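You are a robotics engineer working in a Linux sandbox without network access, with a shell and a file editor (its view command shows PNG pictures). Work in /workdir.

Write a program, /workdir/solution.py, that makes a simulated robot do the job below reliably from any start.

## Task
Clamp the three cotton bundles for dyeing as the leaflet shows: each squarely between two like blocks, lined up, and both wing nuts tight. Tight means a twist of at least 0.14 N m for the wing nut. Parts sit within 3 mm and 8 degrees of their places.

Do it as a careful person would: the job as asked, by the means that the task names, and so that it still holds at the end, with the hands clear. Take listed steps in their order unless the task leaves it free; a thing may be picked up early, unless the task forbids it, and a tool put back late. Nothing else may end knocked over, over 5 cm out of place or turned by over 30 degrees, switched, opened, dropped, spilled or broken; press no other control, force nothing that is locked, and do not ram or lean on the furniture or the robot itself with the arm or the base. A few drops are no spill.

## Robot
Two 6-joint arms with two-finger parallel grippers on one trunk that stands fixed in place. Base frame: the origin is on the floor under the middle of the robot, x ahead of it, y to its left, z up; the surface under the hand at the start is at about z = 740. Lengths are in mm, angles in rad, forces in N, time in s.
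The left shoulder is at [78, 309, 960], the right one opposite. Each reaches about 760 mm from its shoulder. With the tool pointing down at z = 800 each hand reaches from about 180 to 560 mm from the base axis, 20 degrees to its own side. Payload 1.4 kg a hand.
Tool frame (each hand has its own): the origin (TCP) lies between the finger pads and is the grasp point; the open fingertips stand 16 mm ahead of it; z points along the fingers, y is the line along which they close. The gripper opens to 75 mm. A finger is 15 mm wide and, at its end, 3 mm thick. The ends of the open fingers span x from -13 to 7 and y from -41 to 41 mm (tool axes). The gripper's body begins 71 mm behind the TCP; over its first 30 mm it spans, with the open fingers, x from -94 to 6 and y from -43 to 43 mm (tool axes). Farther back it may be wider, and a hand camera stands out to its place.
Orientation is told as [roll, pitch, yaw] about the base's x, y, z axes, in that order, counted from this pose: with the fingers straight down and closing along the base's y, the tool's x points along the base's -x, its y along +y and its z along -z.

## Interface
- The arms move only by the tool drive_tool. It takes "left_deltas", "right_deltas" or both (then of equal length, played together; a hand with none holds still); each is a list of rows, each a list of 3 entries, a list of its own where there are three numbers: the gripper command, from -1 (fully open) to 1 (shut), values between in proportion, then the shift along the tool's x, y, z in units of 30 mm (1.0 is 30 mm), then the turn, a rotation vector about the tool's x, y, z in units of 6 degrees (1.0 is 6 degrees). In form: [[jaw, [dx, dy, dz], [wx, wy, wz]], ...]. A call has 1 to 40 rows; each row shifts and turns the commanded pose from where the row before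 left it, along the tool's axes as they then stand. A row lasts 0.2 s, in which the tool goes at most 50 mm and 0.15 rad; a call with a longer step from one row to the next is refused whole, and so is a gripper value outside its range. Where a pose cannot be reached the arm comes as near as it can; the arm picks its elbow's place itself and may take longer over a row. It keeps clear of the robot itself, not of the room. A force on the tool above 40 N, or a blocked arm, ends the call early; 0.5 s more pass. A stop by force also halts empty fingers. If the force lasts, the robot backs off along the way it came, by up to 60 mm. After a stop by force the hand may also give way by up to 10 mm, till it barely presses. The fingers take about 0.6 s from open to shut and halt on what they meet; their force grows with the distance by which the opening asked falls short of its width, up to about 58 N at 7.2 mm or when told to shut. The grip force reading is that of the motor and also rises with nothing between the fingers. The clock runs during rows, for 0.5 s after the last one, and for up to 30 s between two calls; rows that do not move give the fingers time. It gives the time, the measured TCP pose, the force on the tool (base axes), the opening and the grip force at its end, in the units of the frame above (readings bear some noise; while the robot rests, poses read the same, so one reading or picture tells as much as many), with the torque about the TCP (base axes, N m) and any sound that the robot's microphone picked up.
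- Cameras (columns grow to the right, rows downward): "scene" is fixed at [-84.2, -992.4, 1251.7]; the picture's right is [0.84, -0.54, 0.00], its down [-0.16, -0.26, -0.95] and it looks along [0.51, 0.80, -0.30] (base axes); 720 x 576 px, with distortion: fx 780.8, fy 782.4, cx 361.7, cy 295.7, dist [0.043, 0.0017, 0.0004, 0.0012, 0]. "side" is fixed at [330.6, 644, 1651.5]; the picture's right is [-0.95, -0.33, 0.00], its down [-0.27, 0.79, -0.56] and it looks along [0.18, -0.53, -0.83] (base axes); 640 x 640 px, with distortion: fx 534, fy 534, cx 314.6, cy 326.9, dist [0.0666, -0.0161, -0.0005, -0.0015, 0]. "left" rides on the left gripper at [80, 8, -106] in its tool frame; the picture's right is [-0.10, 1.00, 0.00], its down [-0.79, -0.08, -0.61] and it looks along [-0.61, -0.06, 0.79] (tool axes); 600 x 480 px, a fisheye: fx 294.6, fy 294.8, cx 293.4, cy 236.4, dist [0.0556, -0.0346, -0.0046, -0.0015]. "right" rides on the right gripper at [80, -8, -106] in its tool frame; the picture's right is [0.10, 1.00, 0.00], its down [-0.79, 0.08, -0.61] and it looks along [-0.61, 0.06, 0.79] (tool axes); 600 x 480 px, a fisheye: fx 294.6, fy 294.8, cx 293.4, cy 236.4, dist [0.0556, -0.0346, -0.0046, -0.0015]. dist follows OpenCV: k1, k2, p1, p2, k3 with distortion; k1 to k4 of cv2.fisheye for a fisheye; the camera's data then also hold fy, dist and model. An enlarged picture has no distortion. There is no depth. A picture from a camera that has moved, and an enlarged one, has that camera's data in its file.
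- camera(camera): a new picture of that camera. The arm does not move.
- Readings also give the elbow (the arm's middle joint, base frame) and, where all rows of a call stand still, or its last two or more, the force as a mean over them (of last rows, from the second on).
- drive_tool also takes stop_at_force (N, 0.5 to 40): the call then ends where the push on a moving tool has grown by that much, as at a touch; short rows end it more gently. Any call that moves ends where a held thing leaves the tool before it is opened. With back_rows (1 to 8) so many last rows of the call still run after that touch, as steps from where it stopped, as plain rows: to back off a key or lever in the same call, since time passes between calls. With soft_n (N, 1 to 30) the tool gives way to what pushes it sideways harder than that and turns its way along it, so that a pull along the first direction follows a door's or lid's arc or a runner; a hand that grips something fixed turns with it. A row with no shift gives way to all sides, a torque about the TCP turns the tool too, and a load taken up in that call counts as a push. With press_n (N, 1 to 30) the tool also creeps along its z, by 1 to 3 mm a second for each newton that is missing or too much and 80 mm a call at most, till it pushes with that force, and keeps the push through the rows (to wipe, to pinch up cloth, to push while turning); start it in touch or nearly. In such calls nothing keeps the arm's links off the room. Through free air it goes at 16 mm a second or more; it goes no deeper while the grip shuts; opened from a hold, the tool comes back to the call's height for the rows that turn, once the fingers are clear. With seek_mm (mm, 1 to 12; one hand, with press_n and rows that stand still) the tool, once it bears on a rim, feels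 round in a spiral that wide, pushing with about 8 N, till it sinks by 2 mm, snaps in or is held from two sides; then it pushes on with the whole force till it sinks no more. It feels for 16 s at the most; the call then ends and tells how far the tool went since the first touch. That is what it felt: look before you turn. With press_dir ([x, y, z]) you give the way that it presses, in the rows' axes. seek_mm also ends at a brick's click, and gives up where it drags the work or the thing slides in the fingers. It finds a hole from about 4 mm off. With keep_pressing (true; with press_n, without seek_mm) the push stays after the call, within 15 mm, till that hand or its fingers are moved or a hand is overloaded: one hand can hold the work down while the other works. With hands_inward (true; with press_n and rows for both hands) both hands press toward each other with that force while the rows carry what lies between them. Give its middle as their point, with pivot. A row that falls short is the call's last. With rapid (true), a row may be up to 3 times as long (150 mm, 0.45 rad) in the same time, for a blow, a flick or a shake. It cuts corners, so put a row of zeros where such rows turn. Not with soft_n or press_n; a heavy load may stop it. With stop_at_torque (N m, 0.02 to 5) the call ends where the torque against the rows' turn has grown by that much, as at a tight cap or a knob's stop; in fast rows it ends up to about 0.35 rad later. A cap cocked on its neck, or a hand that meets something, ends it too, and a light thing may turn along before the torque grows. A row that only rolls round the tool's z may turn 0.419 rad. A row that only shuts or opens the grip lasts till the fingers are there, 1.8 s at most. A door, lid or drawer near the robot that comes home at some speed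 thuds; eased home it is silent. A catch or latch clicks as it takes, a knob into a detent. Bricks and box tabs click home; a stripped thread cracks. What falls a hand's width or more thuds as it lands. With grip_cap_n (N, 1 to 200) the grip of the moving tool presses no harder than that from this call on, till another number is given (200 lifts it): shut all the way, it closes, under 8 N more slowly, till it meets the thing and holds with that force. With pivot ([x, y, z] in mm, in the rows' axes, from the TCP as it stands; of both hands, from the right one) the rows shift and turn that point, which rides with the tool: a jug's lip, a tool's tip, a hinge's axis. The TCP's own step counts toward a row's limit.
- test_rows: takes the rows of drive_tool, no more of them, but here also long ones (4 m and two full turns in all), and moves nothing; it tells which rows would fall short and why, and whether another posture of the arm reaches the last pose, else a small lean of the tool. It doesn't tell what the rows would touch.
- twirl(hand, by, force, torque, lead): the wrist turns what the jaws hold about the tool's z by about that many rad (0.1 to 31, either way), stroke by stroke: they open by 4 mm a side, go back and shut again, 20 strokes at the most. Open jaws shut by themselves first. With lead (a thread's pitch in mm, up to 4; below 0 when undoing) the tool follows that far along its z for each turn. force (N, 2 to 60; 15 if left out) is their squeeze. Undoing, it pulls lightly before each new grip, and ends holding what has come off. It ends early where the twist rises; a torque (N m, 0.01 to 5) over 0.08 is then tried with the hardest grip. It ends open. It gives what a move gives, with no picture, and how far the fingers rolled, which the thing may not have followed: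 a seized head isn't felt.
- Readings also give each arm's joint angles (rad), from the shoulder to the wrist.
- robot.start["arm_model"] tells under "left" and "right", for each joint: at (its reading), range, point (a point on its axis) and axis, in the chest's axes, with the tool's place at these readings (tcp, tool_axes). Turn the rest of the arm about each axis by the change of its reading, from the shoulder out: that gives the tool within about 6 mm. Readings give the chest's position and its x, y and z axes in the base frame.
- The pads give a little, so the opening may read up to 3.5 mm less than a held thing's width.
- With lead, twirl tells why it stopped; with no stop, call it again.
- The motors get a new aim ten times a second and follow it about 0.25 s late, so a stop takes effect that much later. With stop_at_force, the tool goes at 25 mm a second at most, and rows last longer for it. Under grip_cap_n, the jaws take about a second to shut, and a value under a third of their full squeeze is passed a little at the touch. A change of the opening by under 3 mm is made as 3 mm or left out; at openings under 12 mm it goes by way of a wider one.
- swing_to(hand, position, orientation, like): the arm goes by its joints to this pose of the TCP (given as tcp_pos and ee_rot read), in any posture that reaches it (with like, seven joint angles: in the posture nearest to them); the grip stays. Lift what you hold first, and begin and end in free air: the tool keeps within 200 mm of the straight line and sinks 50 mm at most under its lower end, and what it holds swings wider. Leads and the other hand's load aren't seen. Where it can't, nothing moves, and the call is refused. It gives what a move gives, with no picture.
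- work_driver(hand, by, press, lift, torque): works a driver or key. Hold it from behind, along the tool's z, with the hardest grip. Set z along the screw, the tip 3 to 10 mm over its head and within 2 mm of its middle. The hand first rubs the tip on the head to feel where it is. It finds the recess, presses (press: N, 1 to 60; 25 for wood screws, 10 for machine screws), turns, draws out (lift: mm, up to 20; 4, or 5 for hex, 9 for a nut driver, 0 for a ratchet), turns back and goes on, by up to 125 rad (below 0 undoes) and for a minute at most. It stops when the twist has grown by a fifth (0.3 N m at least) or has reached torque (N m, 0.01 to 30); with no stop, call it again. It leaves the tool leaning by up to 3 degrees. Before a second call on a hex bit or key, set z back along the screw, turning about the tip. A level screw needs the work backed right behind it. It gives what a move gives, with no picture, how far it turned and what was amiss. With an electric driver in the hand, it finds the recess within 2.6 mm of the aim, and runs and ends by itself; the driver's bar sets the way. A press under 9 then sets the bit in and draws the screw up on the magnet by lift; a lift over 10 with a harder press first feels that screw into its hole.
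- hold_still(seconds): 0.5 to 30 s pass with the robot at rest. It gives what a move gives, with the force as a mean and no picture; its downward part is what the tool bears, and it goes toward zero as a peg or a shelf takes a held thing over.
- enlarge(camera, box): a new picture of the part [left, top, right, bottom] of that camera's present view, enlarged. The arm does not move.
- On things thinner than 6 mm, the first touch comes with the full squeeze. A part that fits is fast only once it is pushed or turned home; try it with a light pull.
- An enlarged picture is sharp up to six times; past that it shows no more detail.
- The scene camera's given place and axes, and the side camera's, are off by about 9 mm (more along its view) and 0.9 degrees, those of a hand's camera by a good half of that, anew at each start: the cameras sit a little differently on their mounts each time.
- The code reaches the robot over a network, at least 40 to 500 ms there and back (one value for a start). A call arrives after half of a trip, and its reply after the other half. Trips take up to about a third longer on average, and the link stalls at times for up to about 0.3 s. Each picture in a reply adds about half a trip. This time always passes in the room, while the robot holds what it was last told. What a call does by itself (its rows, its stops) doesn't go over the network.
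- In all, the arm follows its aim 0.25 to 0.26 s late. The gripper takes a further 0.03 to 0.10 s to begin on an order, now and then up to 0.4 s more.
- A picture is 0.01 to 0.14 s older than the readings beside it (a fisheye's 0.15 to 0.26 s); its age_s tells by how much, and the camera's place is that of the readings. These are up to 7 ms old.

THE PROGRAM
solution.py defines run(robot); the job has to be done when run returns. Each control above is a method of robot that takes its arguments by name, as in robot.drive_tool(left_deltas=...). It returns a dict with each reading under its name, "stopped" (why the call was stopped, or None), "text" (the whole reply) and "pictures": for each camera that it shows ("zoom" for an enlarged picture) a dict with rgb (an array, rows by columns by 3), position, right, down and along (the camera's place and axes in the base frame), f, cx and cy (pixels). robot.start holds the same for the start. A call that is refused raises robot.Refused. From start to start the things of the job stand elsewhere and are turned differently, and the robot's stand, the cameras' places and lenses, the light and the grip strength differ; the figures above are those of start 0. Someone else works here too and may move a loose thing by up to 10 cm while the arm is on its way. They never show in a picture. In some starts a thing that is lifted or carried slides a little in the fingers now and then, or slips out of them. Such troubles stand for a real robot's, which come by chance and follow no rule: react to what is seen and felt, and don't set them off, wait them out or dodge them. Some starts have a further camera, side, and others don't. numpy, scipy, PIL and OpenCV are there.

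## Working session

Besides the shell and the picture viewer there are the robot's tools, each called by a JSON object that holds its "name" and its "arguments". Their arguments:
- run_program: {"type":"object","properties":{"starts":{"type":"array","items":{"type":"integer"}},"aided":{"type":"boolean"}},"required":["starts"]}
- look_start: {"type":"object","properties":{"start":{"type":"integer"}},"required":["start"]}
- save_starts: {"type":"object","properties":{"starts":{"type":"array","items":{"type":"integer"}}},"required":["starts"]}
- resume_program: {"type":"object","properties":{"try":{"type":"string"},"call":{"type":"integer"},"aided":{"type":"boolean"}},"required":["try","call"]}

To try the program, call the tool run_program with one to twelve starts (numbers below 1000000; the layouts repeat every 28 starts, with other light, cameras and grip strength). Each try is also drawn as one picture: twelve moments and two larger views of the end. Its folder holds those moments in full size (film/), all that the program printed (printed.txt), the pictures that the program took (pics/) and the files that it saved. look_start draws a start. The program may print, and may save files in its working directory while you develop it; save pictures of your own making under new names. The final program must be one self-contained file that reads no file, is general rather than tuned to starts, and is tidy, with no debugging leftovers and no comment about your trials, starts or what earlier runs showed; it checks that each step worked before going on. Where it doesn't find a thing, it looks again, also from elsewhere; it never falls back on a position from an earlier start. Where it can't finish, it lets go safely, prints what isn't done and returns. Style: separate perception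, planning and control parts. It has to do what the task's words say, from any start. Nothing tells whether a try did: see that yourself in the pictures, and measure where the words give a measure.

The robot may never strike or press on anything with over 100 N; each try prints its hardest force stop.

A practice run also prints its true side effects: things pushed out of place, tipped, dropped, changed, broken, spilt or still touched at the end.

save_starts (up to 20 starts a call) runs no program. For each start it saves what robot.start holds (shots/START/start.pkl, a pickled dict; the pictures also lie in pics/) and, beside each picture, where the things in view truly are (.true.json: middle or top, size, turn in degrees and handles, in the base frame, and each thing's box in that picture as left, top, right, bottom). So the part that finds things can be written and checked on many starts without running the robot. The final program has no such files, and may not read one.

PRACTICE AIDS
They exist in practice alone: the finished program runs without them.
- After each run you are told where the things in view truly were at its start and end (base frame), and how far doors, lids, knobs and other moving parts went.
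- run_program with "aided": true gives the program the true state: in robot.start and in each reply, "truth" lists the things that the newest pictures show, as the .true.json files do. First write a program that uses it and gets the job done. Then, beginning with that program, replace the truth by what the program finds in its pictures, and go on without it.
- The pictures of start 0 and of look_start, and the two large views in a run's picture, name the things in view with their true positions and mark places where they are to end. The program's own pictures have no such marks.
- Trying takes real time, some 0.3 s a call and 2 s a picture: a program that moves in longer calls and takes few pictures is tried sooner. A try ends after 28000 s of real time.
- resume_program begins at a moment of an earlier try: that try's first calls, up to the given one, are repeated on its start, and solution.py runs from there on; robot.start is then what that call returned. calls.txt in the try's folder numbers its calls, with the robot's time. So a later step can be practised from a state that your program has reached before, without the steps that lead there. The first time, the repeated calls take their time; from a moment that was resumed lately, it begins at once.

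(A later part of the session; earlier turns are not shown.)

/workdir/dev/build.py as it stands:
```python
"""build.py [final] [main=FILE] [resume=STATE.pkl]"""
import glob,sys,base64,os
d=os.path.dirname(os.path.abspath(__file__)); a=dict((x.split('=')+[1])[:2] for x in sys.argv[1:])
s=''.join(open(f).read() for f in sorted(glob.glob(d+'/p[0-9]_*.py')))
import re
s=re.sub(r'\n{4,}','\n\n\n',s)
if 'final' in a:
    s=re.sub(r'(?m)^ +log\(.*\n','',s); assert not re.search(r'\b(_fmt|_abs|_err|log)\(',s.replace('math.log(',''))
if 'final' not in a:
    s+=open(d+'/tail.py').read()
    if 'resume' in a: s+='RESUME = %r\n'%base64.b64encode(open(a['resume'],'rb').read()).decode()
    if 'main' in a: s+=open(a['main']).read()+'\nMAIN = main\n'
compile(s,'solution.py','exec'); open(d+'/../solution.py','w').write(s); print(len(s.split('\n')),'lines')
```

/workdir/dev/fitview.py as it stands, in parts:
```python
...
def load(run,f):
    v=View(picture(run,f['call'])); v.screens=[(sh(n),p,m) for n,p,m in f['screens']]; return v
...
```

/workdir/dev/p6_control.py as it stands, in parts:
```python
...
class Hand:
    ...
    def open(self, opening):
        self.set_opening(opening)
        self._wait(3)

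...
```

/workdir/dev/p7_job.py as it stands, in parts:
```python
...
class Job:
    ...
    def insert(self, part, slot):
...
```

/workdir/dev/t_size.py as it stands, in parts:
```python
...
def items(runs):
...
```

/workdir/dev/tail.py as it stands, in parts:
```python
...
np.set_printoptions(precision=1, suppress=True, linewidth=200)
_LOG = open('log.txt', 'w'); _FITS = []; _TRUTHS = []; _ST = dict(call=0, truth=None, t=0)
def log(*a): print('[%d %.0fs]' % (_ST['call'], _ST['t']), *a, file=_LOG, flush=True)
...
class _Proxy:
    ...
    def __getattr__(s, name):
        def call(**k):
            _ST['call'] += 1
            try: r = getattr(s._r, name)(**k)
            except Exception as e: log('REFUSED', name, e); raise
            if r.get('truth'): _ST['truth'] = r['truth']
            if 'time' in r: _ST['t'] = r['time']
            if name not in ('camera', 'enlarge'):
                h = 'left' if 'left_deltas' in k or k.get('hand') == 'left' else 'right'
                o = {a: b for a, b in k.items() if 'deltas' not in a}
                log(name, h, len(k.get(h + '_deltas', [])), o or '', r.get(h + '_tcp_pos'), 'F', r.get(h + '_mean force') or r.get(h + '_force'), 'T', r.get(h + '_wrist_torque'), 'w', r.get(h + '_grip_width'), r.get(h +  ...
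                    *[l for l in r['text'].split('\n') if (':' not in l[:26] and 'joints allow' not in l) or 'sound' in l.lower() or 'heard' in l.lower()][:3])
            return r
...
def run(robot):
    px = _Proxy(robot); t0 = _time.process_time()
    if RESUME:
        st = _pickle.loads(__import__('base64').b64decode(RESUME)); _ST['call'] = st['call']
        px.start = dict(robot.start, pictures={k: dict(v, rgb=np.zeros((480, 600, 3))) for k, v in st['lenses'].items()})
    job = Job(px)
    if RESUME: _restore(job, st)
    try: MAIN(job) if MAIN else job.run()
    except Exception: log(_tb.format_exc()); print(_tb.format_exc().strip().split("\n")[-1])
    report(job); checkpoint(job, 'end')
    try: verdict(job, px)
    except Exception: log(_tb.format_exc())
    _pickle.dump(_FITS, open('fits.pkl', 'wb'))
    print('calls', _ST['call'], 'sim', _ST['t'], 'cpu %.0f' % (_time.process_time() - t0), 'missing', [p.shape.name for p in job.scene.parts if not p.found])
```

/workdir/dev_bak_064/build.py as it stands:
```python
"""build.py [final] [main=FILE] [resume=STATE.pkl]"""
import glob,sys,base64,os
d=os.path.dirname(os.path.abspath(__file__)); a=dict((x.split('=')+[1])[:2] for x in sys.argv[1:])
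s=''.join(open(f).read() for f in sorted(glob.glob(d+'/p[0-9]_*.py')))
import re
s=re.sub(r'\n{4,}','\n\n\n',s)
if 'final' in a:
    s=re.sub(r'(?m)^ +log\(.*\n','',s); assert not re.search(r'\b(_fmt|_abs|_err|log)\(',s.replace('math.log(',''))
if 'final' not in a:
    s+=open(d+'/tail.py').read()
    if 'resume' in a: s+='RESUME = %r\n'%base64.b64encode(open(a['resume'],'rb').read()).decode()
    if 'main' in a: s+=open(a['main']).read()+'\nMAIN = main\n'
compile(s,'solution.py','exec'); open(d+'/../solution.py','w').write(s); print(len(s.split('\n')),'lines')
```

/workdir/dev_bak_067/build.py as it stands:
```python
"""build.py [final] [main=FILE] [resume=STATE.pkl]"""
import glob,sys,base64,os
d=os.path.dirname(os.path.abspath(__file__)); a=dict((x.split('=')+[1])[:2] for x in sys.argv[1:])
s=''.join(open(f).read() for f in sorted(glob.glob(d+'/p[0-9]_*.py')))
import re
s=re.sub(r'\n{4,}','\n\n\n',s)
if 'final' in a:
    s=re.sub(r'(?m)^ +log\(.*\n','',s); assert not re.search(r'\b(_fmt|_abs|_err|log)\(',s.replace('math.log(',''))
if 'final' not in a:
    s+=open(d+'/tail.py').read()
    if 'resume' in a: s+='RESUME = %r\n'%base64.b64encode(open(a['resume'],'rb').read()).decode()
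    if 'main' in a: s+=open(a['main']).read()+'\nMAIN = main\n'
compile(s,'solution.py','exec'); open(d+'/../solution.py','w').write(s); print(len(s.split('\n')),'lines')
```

```bash
cd /workdir && sed -n 1,40p dev/p5_plan.py && grep -n "def " dev/p5_plan.py && sed -n '/def turning/,/def watch_poses/p' dev/p5_plan.py | head -80; python - <<'E'
import pickle
T=pickle.load(open('/workdir/runs/059_start171/truths.pkl','rb'))
for t in T[-1][1]: print(t)
E
```

```text
# ======================================================================================
# Planning
# ======================================================================================

@dataclass
class Grip:
    """How a kind of part is held."""
    width: float
    force: float
    tip_height: float                    # of the fingertips over the part's underside
    yaw: float = 0.0                     # of the tool in the part's frame
    across: float = 0.0                  # from the part's origin to the middle between the jaws
    pitch: float = 14 * DEG              # the one that suits best
    offsets: tuple = (0,)                # where along the part it may be held

    @property
    def opening(self):
        return min(WIDEST_OPENING, round(self.width + 22))

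    @property
    def release(self):
        return round(self.width + 12)


GRIPS = {'round': Grip(38, 30, 7.0),
         'square': Grip(33.6, 30, 7.0),
         'triangle': Grip(37.5, 30, 7.0, across=6.25),
         'bundle': Grip(52, 15, 4.5),
         'bar': Grip(40, 55, 3.0, pitch=3 * DEG, offsets=(0, -30, 30)),
         'nut': Grip(36, 200, 6.0, yaw=math.pi / 2)}
STUD_GRIP = Grip(6, 55, 50)
PITCHES = np.array([14, 3, 24, -8, 33, 41, 46]) * DEG
FINE_PITCHES = PITCHES[:4]
PAD_MIDDLE, FINGERTIP = (-1.0, 0.0, 11.0), [(6.5, 0.0, 16.0), (-6.5, 0.0, 16.0)]
HOOK_GAP, HOOK_HEIGHT = 12, 2.5          # where the fingertips come down to hook an edge: behind it, over the table
SHUT_TIPS = [(x, y, 16.0) for x in (-6.5, 6.5) for y in (-2.5, 2.5)]
TABLE_GRID = np.array([(x, y, TABLE_Z) for x in range(240, 620, 20) for y in range(-640, 660, 20)])
LOOK_HEIGHT = 45.0
19:    def opening(self):
23:    def release(self):
46:def grasp_pose(grip, pitch, flip=0.0):
53:def ways_to_hold(shape, pitches):
60:def squared_in_jaws(held):
66:def tool_yaw(tool):
70:def gap(shape, place, part, floor=0.0):
90:def easiest(moves):
97:    def __init__(self, scene):
101:    def clearance(self, shape, place, *ignored, floor=0.0):
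107:    def within_reach(arm, tool):
120:    def sweep(self, arm, start, end):
122:        def unfold(tool):
136:    def route(self, arm, goal):
149:    def facing(arm, position, target):
157:    def watch_poses(self, watcher, worker, tool):
164:        def keeps_off(watching):
191:    def strain(self, arm, tool, opening, *ignored):
206:    def best_turn(self, arm, part, place, grasp, opening=None):
213:    def pickups(self, part, pitches):
221:    def goal_strain(self, arm, part, goal, grasp):
232:    def direct(self, part, goal):
238:    def stroke_room(arm, tool):
242:    def stroke_start(self, arm, place, grasp):
247:    def stroke_strain(self, arm, nut, place, grasp):
253:    def turning(self, nut):
260:    def room(self, part, points, yaw, kept_free=()):
269:    def spots(self, part, points, yaw, kept_free=()):
274:    def useful_grasps(self, arm, part, goal=None):
280:    def taking_strain(self, arm, part, place, grasps):
284:    def first_pickups(self, part):
288:    def relay(self, part, receiver, final_goal, kept_free):
314:    def press_pose(arm, point, roll):
325:    def purchases(part, way):
333:    def drag(self, part, receiver):
364:    def stretch(arm, *base_poses):
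374:    def builder(self, base_pose):
378:    def base_move(self):
403:    def stud_grasp(self, path):
    def turning(self, nut):
        """The easiest arm and grasp by which to turn a nut that is on its stud, or None."""
        return easiest(Move(cost + self.stroke_strain(arm, nut, nut.pose, grasp), arm, grasp, nut.pose)
                       for arm in self.scene.arms for cost, grasp in ways_to_hold(NUT, FINE_PITCHES))

    # ---------------------------------------------------------------- bringing parts within reach

    def room(self, part, points, yaw, kept_free=()):
        """At each of the points, how far the part would keep from all else, and from the table's edge."""
        spine, girth = (np.linspace(-135, 135, 10), 24) if part.shape is BAR else ([0.0], part.shape.radius)
        discs = points[:, None] + np.outer(spine, heading(yaw)) + (0, 0, 5)
        others = [(other.shape, other.pose) for other in self.scene.standing(part)] + list(kept_free)
        rooms = [shape.solids[0].distance(apply(inverse(place), discs)).min(1) for shape, place in others]
        inside = [min(map(self.scene.room_on_table, row[[0, -1]])) for row in discs]
        return np.min(rooms, axis=0) - girth, np.array(inside) - girth

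    def spots(self, part, points, yaw, kept_free=()):
        """Those of the points at which the part may stand, each with the room that it has there."""
        rooms, inside = self.room(part, points, yaw, kept_free)
        return [(point, room) for point, room in zip(points, np.minimum(rooms, inside - 10)) if room > 10]

    def useful_grasps(self, arm, part, goal=None):
        """The grasps by which the arm could take the part on to its goal, if it has one."""
        grasps = [grasp for _, grasp in ways_to_hold(part.shape, FINE_PITCHES[:3])]
        return [grasp for grasp in grasps
                if goal is not None and self.goal_strain(arm, part, goal, grasp) < IMPOSSIBLE] or grasps

    def taking_strain(self, arm, part, place, grasps):
        """How awkward it would be for the arm to take the part from this place by one of the grasps."""
        return min(self.best_turn(arm, part, place, grasp, GRIPS[part.shape.name].opening)[0] for grasp in grasps)

    def first_pickups(self, part):
        """The pickups that will do for a part which is only to be set down elsewhere."""
        return self.pickups(part, FINE_PITCHES if part.shape is BAR else PITCHES)

    def relay(self, part, receiver, final_goal, kept_free):
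        """A move that sets the part down on the table where the receiving arm gets at it well, or None."""
        grasps = self.useful_grasps(receiver, part, final_goal)
        elsewhere = TABLE_GRID[np.linalg.norm(TABLE_GRID - part.position, axis=1) > 30]
        pickups = sorted(self.first_pickups(part), key=lambda pickup: pickup[0])
        yaws = np.arange(0, 180, 15) * DEG if part.shape is BAR else [0.0]
        options = [(max(0, abs(receiver.polar(point)[1] - 370) - 80) / 25 + max(0, arm.polar(point)[1] - 480) / 50
                    + max(0, 50 - room) / 15 + length(point - part.position) / 400, arm, point, yaw)
                   for yaw in yaws if pickups for point, room in self.spots(part, elsewhere, yaw, kept_free)
                   for arm in {pickup[1] for pickup in pickups}
                   if receiver.polar(point)[1] < 600 and arm.polar(point)[1] < (600 if part.shape is BAR else 720)]
        moves = []
        for awkwardness, arm, point, yaw in sorted(options, key=lambda option: option[0])[:400]:
            if moves and awkwardness > easiest(moves).cost - 1:
                break
            if part.shape is not BAR:
                yaw = np.mean([each.polar(point)[0] for each in (arm, receiver)]) - GRIPS[part.shape.name].yaw
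            goal = level_pose(*point, yaw)
            awkwardness += self.taking_strain(receiver, part, goal, grasps)
            own = [pickup for pickup in pickups if pickup[1] is arm][:7]
            moves += [Move(cost + awkwardness + self.best_turn(arm, part, goal, grasp)[0], arm, grasp, goal)
                      for cost, _, grasp in own if awkwardness < IMPOSSIBLE]
            moves = [move for move in moves if move.cost < IMPOSSIBLE]
        return easiest(moves)

    @staticmethod
    def press_pose(arm, point, roll):
        """The pose, as upright as the arm's reach allows, at which the shut fingertips bear on a point."""
        for pitch in np.arange(0, 56, 3) * DEG:
            tool = tool_pose((0, 0, 0), arm.polar(point)[0], pitch) @ turn(z=roll)
            tips = apply(tool, SHUT_TIPS)
            tool[:3, 3] = point - (*tips[:, :2].mean(0), tips[:, 2].min())
            if arm.slack(tool) > (0.25 if pitch < 40 * DEG else 0.12):
                break
        return tool

    @staticmethod
    def purchases(part, way):
        """Where the fingertips may bear, from the part's foot, to draw it that way; each with its risk of slipping."""
        top = np.array([0, 0, HUB_TOP if part.shape is NUT else part.shape.height])
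        across = abs(way @ part.pose[:3, 1])
        if part.shape is BAR and across > math.cos(32 * DEG):
            yield 6 * (1 - across), (0, 0, HOOK_HEIGHT) - way * (GRIPS['bar'].width / 2 + HOOK_GAP) / across
        yield 4 if part.shape is BAR else 0, top

{'name': 'dye clamp base', 'centre': [448.0, 261.0, 784.0], 'size': [300.0, 72.0, 88.0], 'yaw': 102.0, 'tilt': 0, 'foot_top_z': [740.0, 827.0]}
{'name': 'round resist block', 'centre': [463.0, 187.0, 796.0], 'size': [38.0, 38.0, 16.0], 'yaw': -101.0, 'tilt': 0, 'foot_top_z': [788.0, 804.0]}
{'name': 'round resist block', 'centre': [463.0, 186.0, 760.0], 'size': [38.0, 38.0, 16.0], 'yaw': 140.0, 'tilt': 0, 'foot_top_z': [752.0, 768.0]}
{'name': 'folded cotton bundle', 'centre': [464.0, 187.0, 778.0], 'size': [52.0, 52.0, 20.0], 'yaw': -168.0, 'tilt': 0, 'foot_top_z': [768.0, 788.0]}
{'name': 'square resist block', 'centre': [447.0, 260.0, 760.0], 'size': [33.0, 33.0, 16.0], 'yaw': -78.0, 'tilt': 0, 'foot_top_z': [752.0, 768.0]}
{'name': 'square resist block', 'centre': [447.0, 260.0, 796.0], 'size': [33.0, 33.0, 16.0], 'yaw': -169.0, 'tilt': 0, 'foot_top_z': [788.0, 804.0]}
{'name': 'folded cotton bundle', 'centre': [430.0, 336.0, 778.0], 'size': [52.0, 52.0, 20.0], 'yaw': 12.0, 'tilt': 0, 'foot_top_z': [768.0, 788.0]}
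{'name': 'triangle resist block', 'centre': [438.0, 331.0, 796.0], 'size': [43.0, 38.0, 16.0], 'yaw': -138.0, 'tilt': 0, 'foot_top_z': [788.0, 804.0]}
{'name': 'triangle resist block', 'centre': [440.0, 331.0, 760.0], 'size': [43.0, 38.0, 16.0], 'yaw': -139.0, 'tilt': 0, 'foot_top_z': [752.0, 768.0]}
{'name': 'folded cotton bundle', 'centre': [448.0, 261.0, 778.0], 'size': [52.0, 52.0, 20.0], 'yaw': -79.0, 'tilt': 0, 'foot_top_z': [768.0, 788.0]}
{'name': 'clamp bar', 'centre': [448.0, 261.0, 810.0], 'size': [300.0, 40.0, 12.0], 'yaw': 102.0, 'tilt': 0, 'foot_top_z': [804.0, 816.0]}
{'name': 'wing nut', 'centre': [422.0, 388.0, 826.0], 'size': [36.0, 19.0, 20.0], 'yaw': 106.0, 'tilt': 0, 'foot_top_z': [816.0, 836.0]}
{'name': 'wing nut', 'centre': [474.0, 133.0, 826.0], 'size': [36.0, 19.0, 20.0], 'yaw': 154.0, 'tilt': 0, 'foot_top_z': [816.0, 836.0]}
{'name': 'blue fabric petal', 'centre': [506.0, -716.0, 746.0], 'size': [37.0, 59.0, 12.0], 'yaw': -79.0, 'tilt': 0, 'foot_top_z': [740.0, 752.0]}
```

```bash
cd /workdir && export OMP_NUM_THREADS=1 OPENBLAS_NUM_THREADS=1 && python - <<'E'
import sys; sys.path.insert(0,'dev')
s=open('dev/tail.py').read()
s=s.replace("_FITS = []; _TRUTHS = [];","_FITS = []; _TRUTHS = []; _TRACE = [];")
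s=s.replace("            if 'time' in r: _ST['t'] = r['time']\n","            if 'time' in r: _ST['t'] = r['time']\n            _TRACE.append((_ST['call'], name, {a: b for a, b in r.items() if a not in ('pictures', 'text')}, list(r.get('pictures', {})), {a: b for a, b in k.items() if 'deltas' not in a}))\n")
s=s.replace("    _pickle.dump(_FITS, open('fits.pkl', 'wb'))\n","    _pickle.dump(_FITS, open('fits.pkl', 'wb')); _pickle.dump(_TRACE, open('trace.pkl', 'wb'))\n")
open('dev/tail.py','w').write(s)
E
python dev/build.py
```

```text
2515 lines
```

{"name": "run_program", "arguments": {"starts": [293,290,296], "aided": true}}

```text
start 293: the program ran to its end; ended at 905 s after 431 calls; force stops 0; side effects: none; picture: runs/073_start293/film.png
truly, at the start (base frame, mm): dye clamp base middle [375.0, 284.0, 784.0], turned -44.0 degrees; round resist block middle [272.0, 473.0, 748.0], turned -65.0 degrees; round resist block middle [503.0, 486.0, 748.0], turned -96.0 degrees; folded cotton bundle middle [485.0, 108.0, 750.0], turned -81.0 degrees; square resist block middle [252.0, 574.0, 748.0], turned -6.0 degrees; square resist block middle [459.0, 661.0, 748.0], turned 91.0 degrees; folded cotton bundle middle [519.0, -19.0, 750.0], turned -88.0 degrees; triangle resist block middle [266.0, 639.0, 748.0], turned -74.0 degrees; triangle resist block middle [418.0, 520.0, 748.0], turned -104.0 degrees; folded cotton bundle middle [342.0, -165.0, 750.0], turned -61.0 degrees; clamp bar middle [572.0, 227.0, 746.0], turned -92.0 degrees; wing nut middle [331.0, 40.0, 750.0], turned 57.0 degrees; wing nut middle [392.0, -4.0, 750.0], turned -91.0 degrees
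truly, at the end (base frame, mm): dye clamp base middle [394.0, 304.0, 784.0], turned -54.0 degrees; round resist block middle [349.0, 365.0, 796.0], turned -86.0 degrees; round resist block middle [348.0, 364.0, 760.0], turned -162.0 degrees; folded cotton bundle middle [349.0, 365.0, 778.0], turned -144.0 degrees; square resist block middle [394.0, 303.0, 760.0], turned -54.0 degrees; square resist block middle [394.0, 303.0, 796.0], turned 126.0 degrees; folded cotton bundle middle [439.0, 242.0, 778.0], turned -144.0 degrees; triangle resist block middle [436.0, 234.0, 760.0], turned -174.0 degrees; triangle resist block middle [437.0, 234.0, 796.0], turned -174.0 degrees; folded cotton bundle middle [394.0, 303.0, 778.0], turned 36.0 degrees; clamp bar middle [529.0, 406.0, 746.0], turned -83.0 degrees; wing nut middle [331.0, 40.0, 750.0], turned 57.0 degrees; wing nut middle [392.0, -4.0, 750.0], turned -91.0 degrees; centre medallion middle [355.0, -565.0, 744.0], turned -90.0 degrees; red fabric petal middle [301.0, -665.0, 746.0], turned -88.0 degrees; blue fabric petal middle [406.0, -666.0, 746.0], turned -79.0 degrees
Stopped: a step did not work out.
Not done: the bar is not in place; the wing nut by the round blocks is not in place; the wing nut by the triangle blocks is not in place; the wing nut by the round blocks is not tight; the wing nut by the triangle blocks is not tight.
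ro(0 -2|-0) sq(1 -1|0) tr(-0 -0|0) bu(0 -1|0) bu(1 -1|0) bu(1 -0|0) ro(0 -1|-0) sq(1 -1|0) tr(0 1|0)
calls 431 sim 904.6 cpu 286 missing []

start 290: the program ran to its end; ended at 1653 s after 786 calls; force stops 0; side effects: none; picture: runs/073_start290/film.png
truly, at the start (base frame, mm): dye clamp base middle [456.0, 288.0, 784.0], turned 136.0 degrees; round resist block middle [439.0, 466.0, 748.0], turned 171.0 degrees; round resist block middle [632.0, 566.0, 748.0], turned -55.0 degrees; folded cotton bundle middle [513.0, 8.0, 750.0], turned -91.0 degrees; square resist block middle [434.0, 554.0, 748.0], turned -80.0 degrees; square resist block middle [566.0, 652.0, 748.0], turned -119.0 degrees; folded cotton bundle middle [601.0, -49.0, 750.0], turned -118.0 degrees; triangle resist block middle [522.0, 540.0, 748.0], turned -85.0 degrees; triangle resist block middle [547.0, 462.0, 748.0], turned -94.0 degrees; folded cotton bundle middle [420.0, -217.0, 750.0], turned 93.0 degrees; clamp bar middle [662.0, 233.0, 746.0], turned -91.0 degrees; wing nut middle [384.0, 70.0, 750.0], turned 154.0 degrees; wing nut middle [420.0, -79.0, 750.0], turned -73.0 degrees
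truly, at the end (base frame, mm): dye clamp base middle [451.0, 304.0, 784.0], turned 125.0 degrees; round resist block middle [494.0, 242.0, 760.0], turned 27.0 degrees; round resist block middle [492.0, 241.0, 796.0], turned -74.0 degrees; folded cotton bundle middle [493.0, 241.0, 778.0], turned -145.0 degrees; square resist block middle [450.0, 304.0, 760.0], turned -56.0 degrees; square resist block middle [451.0, 302.0, 796.0], turned -145.0 degrees; folded cotton bundle middle [406.0, 365.0, 778.0], turned -145.0 degrees; triangle resist block middle [415.0, 366.0, 760.0], turned -115.0 degrees; triangle resist block middle [415.0, 363.0, 796.0], turned -115.0 degrees; folded cotton bundle middle [450.0, 304.0, 778.0], turned 125.0 degrees; clamp bar middle [451.0, 304.0, 810.0], turned -55.0 degrees; wing nut middle [376.0, 411.0, 826.0], turned -57.0 degrees; wing nut middle [525.0, 198.0, 826.0], turned -32.0 degrees; centre medallion middle [455.0, -615.0, 744.0], turned -90.0 degrees; red fabric petal middle [401.0, -715.0, 746.0], turned -88.0 degrees; blue fabric petal middle [506.0, -716.0, 746.0], turned -79.0 degrees
The three bundles are clamped and both wing nuts are tight.
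ro(1 0|-0) sq(1 1|-1) tr(1 1|-0) bu(0 2|0) bu(1 1|0) bu(-0 2|0) ro(1 3|-0) sq(-2 1|0) tr(-2 3|-0) ba(-0 0|0) nu(1 0|826) nu(1 0|826)
calls 786 sim 1651.9 cpu 222 missing []

start 296: the program ran to its end; ended at 1294 s after 740 calls; force stops 0; side effects: none; picture: runs/073_start296/film.png
truly, at the start (base frame, mm): dye clamp base middle [407.0, 151.0, 784.0], turned -75.0 degrees; round resist block middle [296.0, 253.0, 748.0], turned -99.0 degrees; round resist block middle [460.0, 444.0, 748.0], turned -107.0 degrees; folded cotton bundle middle [468.0, -59.0, 750.0], turned -38.0 degrees; square resist block middle [310.0, 347.0, 748.0], turned -100.0 degrees; square resist block middle [432.0, 558.0, 748.0], turned -124.0 degrees; folded cotton bundle middle [394.0, -169.0, 750.0], turned -118.0 degrees; triangle resist block middle [349.0, 481.0, 748.0], turned -73.0 degrees; triangle resist block middle [385.0, 371.0, 748.0], turned 3.0 degrees; folded cotton bundle middle [370.0, -302.0, 750.0], turned -113.0 degrees; clamp bar middle [575.0, 74.0, 746.0], turned 103.0 degrees; wing nut middle [318.0, -29.0, 750.0], turned -179.0 degrees; wing nut middle [307.0, -160.0, 750.0], turned -45.0 degrees
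truly, at the end (base frame, mm): dye clamp base middle [415.0, 150.0, 784.0], turned -78.0 degrees; round resist block middle [399.0, 224.0, 796.0], turned -119.0 degrees; round resist block middle [399.0, 225.0, 760.0], turned 174.0 degrees; folded cotton bundle middle [400.0, 224.0, 778.0], turned -78.0 degrees; square resist block middle [414.0, 150.0, 796.0], turned -78.0 degrees; square resist block middle [415.0, 150.0, 760.0], turned -169.0 degrees; folded cotton bundle middle [415.0, 151.0, 778.0], turned -78.0 degrees; triangle resist block middle [425.0, 69.0, 796.0], turned 161.0 degrees; triangle resist block middle [432.0, 77.0, 760.0], turned -79.0 degrees; folded cotton bundle middle [430.0, 75.0, 778.0], turned 12.0 degrees; clamp bar middle [416.0, 150.0, 810.0], turned 102.0 degrees; wing nut middle [389.0, 277.0, 826.0], turned -43.0 degrees; wing nut middle [441.0, 23.0, 826.0], turned -15.0 degrees; centre medallion middle [355.0, -715.0, 744.0], turned -90.0 degrees; red fabric petal middle [301.0, -815.0, 746.0], turned -88.0 degrees
The three bundles are clamped and both wing nuts are tight.
ro(-1 -0|0) sq(0 0|-1) tr(-1 -1|-1) bu(0 1|0) bu(-1 0|0) bu(0 -1|0) ro(0 -0|-0) sq(-0 -1|0) tr(-0 0|-1) ba(0 1|0) nu(0 1|826) nu(-0 -1|826)
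calls 740 sim 1293.7 cpu 181 missing []
```

```bash
cd /workdir && grep -nE "CHECKPOINT|TROUBLE|> |VERDICT" runs/073_start293/log.txt | sed -n '40,140p' | cut -c1-170
```

```text
595:[232 353s] > supply upper triangle block 
596:[232 353s] > take triangle5 left
605:[238 366s] > insert triangle5 upper triangle block
644:[251 380s] CHECKPOINT fill 
645:[251 380s] > supply bar 
646:[251 380s] > take bar9 left
658:[255 391s] TROUBLE in take the bar is not where it was
659:[255 391s] TROUBLE in supply the bar is not where it was
660:[255 391s] TROUBLE in fill the bar is not where it was
661:[255 391s] > recover
678:[259 422s] CHECKPOINT fill 
679:[259 422s] > supply bar 
680:[259 422s] > bring bar9  
681:[259 422s] CHECKPOINT draw_in bar9  
702:[274 476s] CHECKPOINT fill 
703:[274 476s] > supply bar 
704:[274 476s] > bring bar9  
705:[274 476s] CHECKPOINT draw_in bar9  
730:[285 505s] CHECKPOINT fill 
731:[285 505s] > supply bar 
732:[285 505s] > bring bar9  
733:[285 505s] CHECKPOINT draw_in bar9  
757:[296 539s] CHECKPOINT fill 
758:[296 539s] > supply bar 
759:[296 539s] > bring bar9  
760:[296 539s] CHECKPOINT draw_in bar9  
782:[307 570s] CHECKPOINT fill 
783:[307 570s] > supply bar 
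784:[307 570s] > bring bar9  
785:[307 570s] CHECKPOINT draw_in bar9  
807:[318 599s] CHECKPOINT fill 
808:[318 599s] > supply bar 
809:[318 599s] > bring bar9  
810:[318 599s] CHECKPOINT draw_in bar9  
832:[329 629s] CHECKPOINT fill 
833:[329 629s] > supply bar 
834:[329 629s] > bring bar9  
835:[329 629s] CHECKPOINT draw_in bar9  
857:[340 659s] CHECKPOINT fill 
858:[340 659s] > supply bar 
859:[340 659s] > bring bar9  
860:[340 659s] CHECKPOINT draw_in bar9  
882:[351 690s] CHECKPOINT fill 
883:[351 690s] > supply bar 
884:[351 690s] > bring bar9  
885:[351 690s] CHECKPOINT draw_in bar9  
907:[362 719s] CHECKPOINT fill 
908:[362 719s] > supply bar 
909:[362 719s] > bring bar9  
910:[362 719s] CHECKPOINT draw_in bar9  
932:[373 748s] CHECKPOINT fill 
933:[373 748s] > supply bar 
934:[373 748s] > bring bar9  
935:[373 748s] CHECKPOINT draw_in bar9  
957:[384 777s] CHECKPOINT fill 
958:[384 777s] > supply bar 
959:[384 777s] > bring bar9  
960:[384 777s] CHECKPOINT draw_in bar9  
982:[395 806s] CHECKPOINT fill 
983:[395 806s] > supply bar 
984:[395 806s] > bring bar9  
985:[395 806s] CHECKPOINT draw_in bar9  
1007:[406 835s] CHECKPOINT fill 
1008:[406 835s] > supply bar 
1009:[406 835s] > bring bar9  
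1010:[406 835s] CHECKPOINT draw_in bar9  
1032:[417 864s] CHECKPOINT fill 
1033:[417 864s] > supply bar 
1034:[417 864s] > bring bar9  
1035:[417 864s] CHECKPOINT draw_in bar9  
1074:[430 905s] CHECKPOINT end
1084:[431 905s] VERDICT ro(0 -2|-0) sq(1 -1|0) tr(-0 -0|0) bu(0 -1|0) bu(1 -1|0) bu(1 -0|0) ro(0 -1|-0) sq(1 -1|0) tr(0 1|0)
```

```bash
cd /workdir && sed -n 40,118p dev/p5_plan.py; sed -n 186,258p dev/p5_plan.py;  sed -n 330,420p dev/p5_plan.py
```

```text
LOOK_HEIGHT = 45.0
IMPOSSIBLE = 100.0
EASY_ELBOW = 0.6                         # a straighter arm follows small corrections poorly
STROKE_END = 90 * DEG                    # of the hand, to either side of the arm's direction


def grasp_pose(grip, pitch, flip=0.0):
    """The tool's pose in the frame of a part that it grips."""
    tool = tool_pose((0, 0, 0), 0.0, pitch)
    tool[:3, 3] = -apply(tool, PAD_MIDDLE)[0], 0, grip.tip_height - apply(tool, FINGERTIP)[:, 2].min()
    return shift(y=grip.across) @ turn(z=grip.yaw + flip) @ tool


def ways_to_hold(shape, pitches):
    """The grasps of a kind of part at these pitches, each with its cost."""
    grip = GRIPS[shape.name]
    return [(2.5 * abs(pitch - grip.pitch) + abs(offset) / 60, shift(offset) @ grasp_pose(grip, pitch, flip))
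            for pitch in pitches for flip in ((0.0, math.pi) if grip.across else (0.0,)) for offset in grip.offsets]


def squared_in_jaws(held):
    """The pose in the tool's frame that a part takes when the jaws shut on its flat y faces."""
    across = np.array([0.0, math.copysign(1, held[1, 1]), 0.0])
    return pose(rotation(np.cross(held[:3, 1], across)) @ held[:3, :3], held[:3, 3] * (1, 0, 1))


def tool_yaw(tool):
    return math.atan2(-tool[0, 1], tool[1, 1])


def gap(shape, place, part, floor=0.0):
    """About the least distance, up to 40 mm, from a shape at a pose to what of a part rises above the floor."""
    bodies = [body for body in part.shape.bodies if part.position[2] + body.vertices[:, 2].max() > floor]
    points = apply(inverse(part.pose) @ place, shape.points)
    points = points[(points[:, 2] < part.shape.height + 40) & (np.hypot(*points[:, :2].T) < part.shape.radius + 60)]
    if not len(points) or not bodies:
        return 40.0
    edges = apply(inverse(place) @ part.pose, np.vstack([body.points for body in bodies]))
    return float(min(*(body.distance(points).min() for body in bodies), shape.distance(edges).min(), 40.0))


@dataclass
class Move:
    """An arm that takes a part by a grasp, and the pose to which it is to bring the part."""
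    cost: float
    arm: Arm
    grasp: np.ndarray
    goal: np.ndarray


def easiest(moves):
    return min((move for move in moves if move.cost < IMPOSSIBLE), key=lambda move: move.cost, default=None)


class Planner:
    """Chooses arms, grasps, places and paths from what the scene knows."""

    def __init__(self, scene):
        self.scene = scene
        self.failed_grasps = []          # poses of the tool; the next attempt comes from another side

    def clearance(self, shape, place, *ignored, floor=0.0):
        return min((gap(shape, place, part, floor) for part in self.scene.standing(*ignored)), default=40.0)

    # ---------------------------------------------------------------- paths

    @staticmethod
    def within_reach(arm, tool):
        """The pose, drawn in or raised forward as far as the elbow and the wrist need it."""
        for _ in range(40):
            elbow, wrist = arm.joints(arm.reading_for(tool, rounds=1))[2:4]
            azimuth = arm.polar(tool[:3, 3])[0]
            if elbow < JOINT_RANGES[2, 0] - 0.03:
                tool = shift(*-4 * heading(azimuth)) @ tool
            elif wrist > JOINT_RANGES[3, 1]:
                tool = pose(rotation(1.5 * DEG * heading(azimuth - math.pi / 2)) @ tool[:3, :3], tool[:3, 3])
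            else:
                break
        return tool
                return [poses[k] for k in pair]
        return []

    # ---------------------------------------------------------------- grasps

    def strain(self, arm, tool, opening, *ignored):
        """How awkward it is to work at this pose of the tool; at least IMPOSSIBLE where it cannot be done."""
        slack = min(arm.slack(tool), arm.slack(shift(z=30) @ tool) + 0.02)
        gripper = gripper_shape(opening)
        heights = apply(tool, gripper.corners)[:, 2]
        too_low = heights < TABLE_Z + np.where(gripper.corners[:, 2] < -20, 7, 0.5)
        if slack < 0 or too_low.any() or arm.meets_body(tool):
            return IMPOSSIBLE * (2 + abs(slack))
        clearance = self.clearance(gripper, tool, *ignored, floor=heights.min() - 1.0)
        if clearance < 2.5:
            return IMPOSSIBLE + 2.5 - clearance
        failures = sum(length(twist_between(tool, failed) * (1, 1, 1, 50, 50, 50)) < 30
                       for failed in self.failed_grasps)
        return 4 * max(0.0, 0.2 - slack) + max(0.0, 1 - clearance / 12) + 0.15 * abs(arm.joints(tool)[5]) + failures

    def best_turn(self, arm, part, place, grasp, opening=None):
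        """The least strain of holding the part at a place by this grasp, and the place turned to suit."""
        opening = opening or GRIPS[part.shape.name].release
        turned = [place @ like for like in part.shape.likenesses()]
        return min(((self.strain(arm, each @ grasp, opening, part), each) for each in turned),
                   key=lambda option: option[0])

    def pickups(self, part, pitches):
        """For each arm and way to hold the part: its cost, the arm and the grasp."""
        for arm, (cost, grasp) in itertools.product(self.scene.arms, ways_to_hold(part.shape, pitches)):
            if arm.polar(part.position)[1] < 720:
                strain, turned = self.best_turn(arm, part, part.pose, grasp, GRIPS[part.shape.name].opening)
                if strain < IMPOSSIBLE:
                    yield strain + cost, arm, inverse(part.pose) @ turned @ grasp

    def goal_strain(self, arm, part, goal, grasp):
        """The strain of holding the part at its goal; a nut also has to be turned there.

        The arm that is farther from the base is only used where it has reach to spare for lining the part up.
        """
        if part.shape is NUT:
            return self.stroke_strain(arm, part, goal, grasp)
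        strain, turned = self.best_turn(arm, part, goal, grasp)
        stretched = strain < IMPOSSIBLE and arm.joints(arm.reading_for(shift(z=30) @ turned @ grasp))[2] < EASY_ELBOW
        return IMPOSSIBLE if stretched and arm is not self.builder(self.scene.base.pose) else strain

    def direct(self, part, goal):
        """The easiest way to take the part to the goal in one go, or None."""
        return easiest(Move(cost + self.goal_strain(arm, part, goal, grasp), arm, grasp, goal)
                       for cost, arm, grasp in self.pickups(part, FINE_PITCHES))

    @staticmethod
    def stroke_room(arm, tool):
        """How far the hand may still turn clockwise."""
        return wrap(tool_yaw(tool) - arm.polar(tool[:3, 3])[0]) + STROKE_END

    def stroke_start(self, arm, place, grasp):
        """The tool's pose at which it grips a nut for the longest stroke."""
        tools = [place @ like @ grasp for like in NUT.likenesses()]
        return min(tools, key=lambda tool: abs(self.stroke_room(arm, tool) - STROKE_END - 15 * DEG))

    def stroke_strain(self, arm, nut, place, grasp):
        """The strain of turning a nut at this place through whole strokes."""
        middle = arm.polar(place[:3, 3])[0] - tool_yaw(place @ grasp)
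        return max(self.strain(arm, place @ turn(z=middle + angle) @ grasp, GRIPS['nut'].release, nut)
                   for angle in (-STROKE_END, 0, STROKE_END))

    def turning(self, nut):
        """The easiest arm and grasp by which to turn a nut that is on its stud, or None."""
        return easiest(Move(cost + self.stroke_strain(arm, nut, nut.pose, grasp), arm, grasp, nut.pose)
                       for arm in self.scene.arms for cost, grasp in ways_to_hold(NUT, FINE_PITCHES))

    # ---------------------------------------------------------------- bringing parts within reach
            yield 6 * (1 - across), (0, 0, HOOK_HEIGHT) - way * (GRIPS['bar'].width / 2 + HOOK_GAP) / across
        yield 4 if part.shape is BAR else 0, top

    def drag(self, part, receiver):
        """How to draw in a part that cannot be carried: the arm and the poses of its shut fingers, or None."""
        yaw = yaw_of(part.pose)
        takers = [receiver] if any(self.first_pickups(part)) else self.scene.arms
        steps = np.array([(x, y, 0) for x in range(-200, 1, 10) for y in range(-300, 301, 20)])
        points = flat_on_table(part.pose)[:3, 3] + steps
        options = [(length(point - part.position) / 100 + max(0, 35 - room) / 8 + max(0, arm.polar(point)[1] - 490) / 15
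                    + 3 * (arm is not receiver), arm, point)
                   for point, room in self.spots(part, points, yaw)
                   for arm in takers if arm.polar(point)[1] < 560]
        best, grasps = (IMPOSSIBLE, None), self.useful_grasps(receiver, part)
        for awkwardness, taker, point in sorted(options, key=lambda option: option[0])[:200]:
            if awkwardness > best[0] - 0.5:
                break
            track = np.linspace(part.position, point, 2 + int(length(point - part.position) / 25))
            rooms = self.room(part, track, yaw)[0]
            blocked = rooms[1:].min() < min(8, rooms[0])
            if blocked or self.taking_strain(taker, part, level_pose(*point, yaw), grasps) >= IMPOSSIBLE:
                continue
            purchases = self.purchases(part, unit(point - part.position))
            for (risk, purchase), arm, roll in itertools.product(purchases, self.scene.arms, (-90 * DEG, 90 * DEG)):
                if arm.polar(part.position)[1] < 750 and awkwardness + risk < best[0]:
                    tools = [self.press_pose(arm, each + purchase, roll) for each in track]
                    strain = risk + max(self.strain(arm, tool, 0, part) for tool in tools)
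                    strain += 8 * max(0, tilt_of(tools[0]) - 35 * DEG)
                    best = min(best, (awkwardness + strain, (arm, tools)), key=lambda option: option[0])
        return best[1]

    # ---------------------------------------------------------------- the base

    @staticmethod
    def stretch(arm, *base_poses):
        """For each pose of the base, by how much it lies outside the ring in which the arm turns a nut at ease."""
        grasp = grasp_pose(GRIPS['nut'], PITCHES[0])
        for reach in range(475, 410, -5):
            hub = arm.point(0.0, reach, TABLE_Z + BAR_TOP + 30)
            if min(arm.slack(level_pose(*hub, yaw) @ grasp) for yaw in (0.0, math.pi)) > 0.09:
                break
        radii = np.array([[arm.polar(apply(place, (x, 0, 0)))[1] for x in (*STUDS, 0)] for place in base_poses])
        return np.maximum(radii.max(1) - reach, 260 - radii.min(1))

    def builder(self, base_pose):
        """The arm that best reaches the base at this pose."""
        return min(self.scene.arms, key=lambda arm: self.stretch(arm, base_pose)[0])

    def base_move(self):
        """Where to slide the base so that one arm reaches both studs: the path, and the parts in its way."""
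        base, best = self.scene.base, (math.inf, None, [])
        steps = range(-200, 201, 20)
        goals = [level_pose(*base.position + (x, y, 0), yaw_of(base.pose) + yaw * DEG)
                 for x in steps for y in steps for yaw in (0, -12, 12, -25, 25, -40, 40, -55, 55)]
        options = []
        for goal, stretch in zip(goals, np.min([self.stretch(arm, *goals) for arm in self.scene.arms], axis=0)):
            if stretch < -8:
                ends = apply(goal, [(x, 0, 0) for x in STUDS]) - apply(base.pose, [(x, 0, 0) for x in STUDS])
                twist = abs(wrap(yaw_of(goal) - yaw_of(base.pose)))
                options.append((np.linalg.norm(ends, axis=1).mean() + 100 * twist + 2 * max(0, stretch + 25), goal))
        for cost, goal in sorted(options, key=lambda option: option[0]):
            if cost > best[0]:
                break
            if min(self.scene.room_on_table(corner) for corner in apply(goal, BASE.solids[0].vertices)) < 15:
                continue
            path = [blend(base.pose, goal, share) for share in np.linspace(0, 1, 6)[1:]]
            gaps = {part: [BASE.solids[0].distance(apply(inverse(place) @ part.pose, part.shape.points)).min()
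                           for place in path] for part in self.scene.on_table() if part is not base}
            in_way = [part for part in gaps if min(gaps[part]) < 10 or gaps[part][-1] < 22]
            cost += sum(1000 if part.shape is BAR else 90 for part in in_way)
            best = min(best, (cost, path, in_way), key=lambda option: option[0])
        return best[1:]

    def stud_grasp(self, path):
        """The easiest arm and grasp by which to slide the base along the path, or None."""
        base, moves = self.scene.base, []
        for arm, x, pitch, yaw in itertools.product(self.scene.arms, STUDS, PITCHES[:5], np.arange(0, 360, 20) * DEG):
            grasp = shift(x) @ turn(z=yaw) @ grasp_pose(STUD_GRIP, pitch)
            cost = sum(self.strain(arm, place @ grasp, 40, base) for place in (base.pose, path[-1]))
            travel = length((path[-1] @ grasp - base.pose @ grasp)[:3, 3])
            moves.append(Move(cost + abs(pitch) - travel / 30, arm, grasp, path[-1]))
        return easiest(moves)
```

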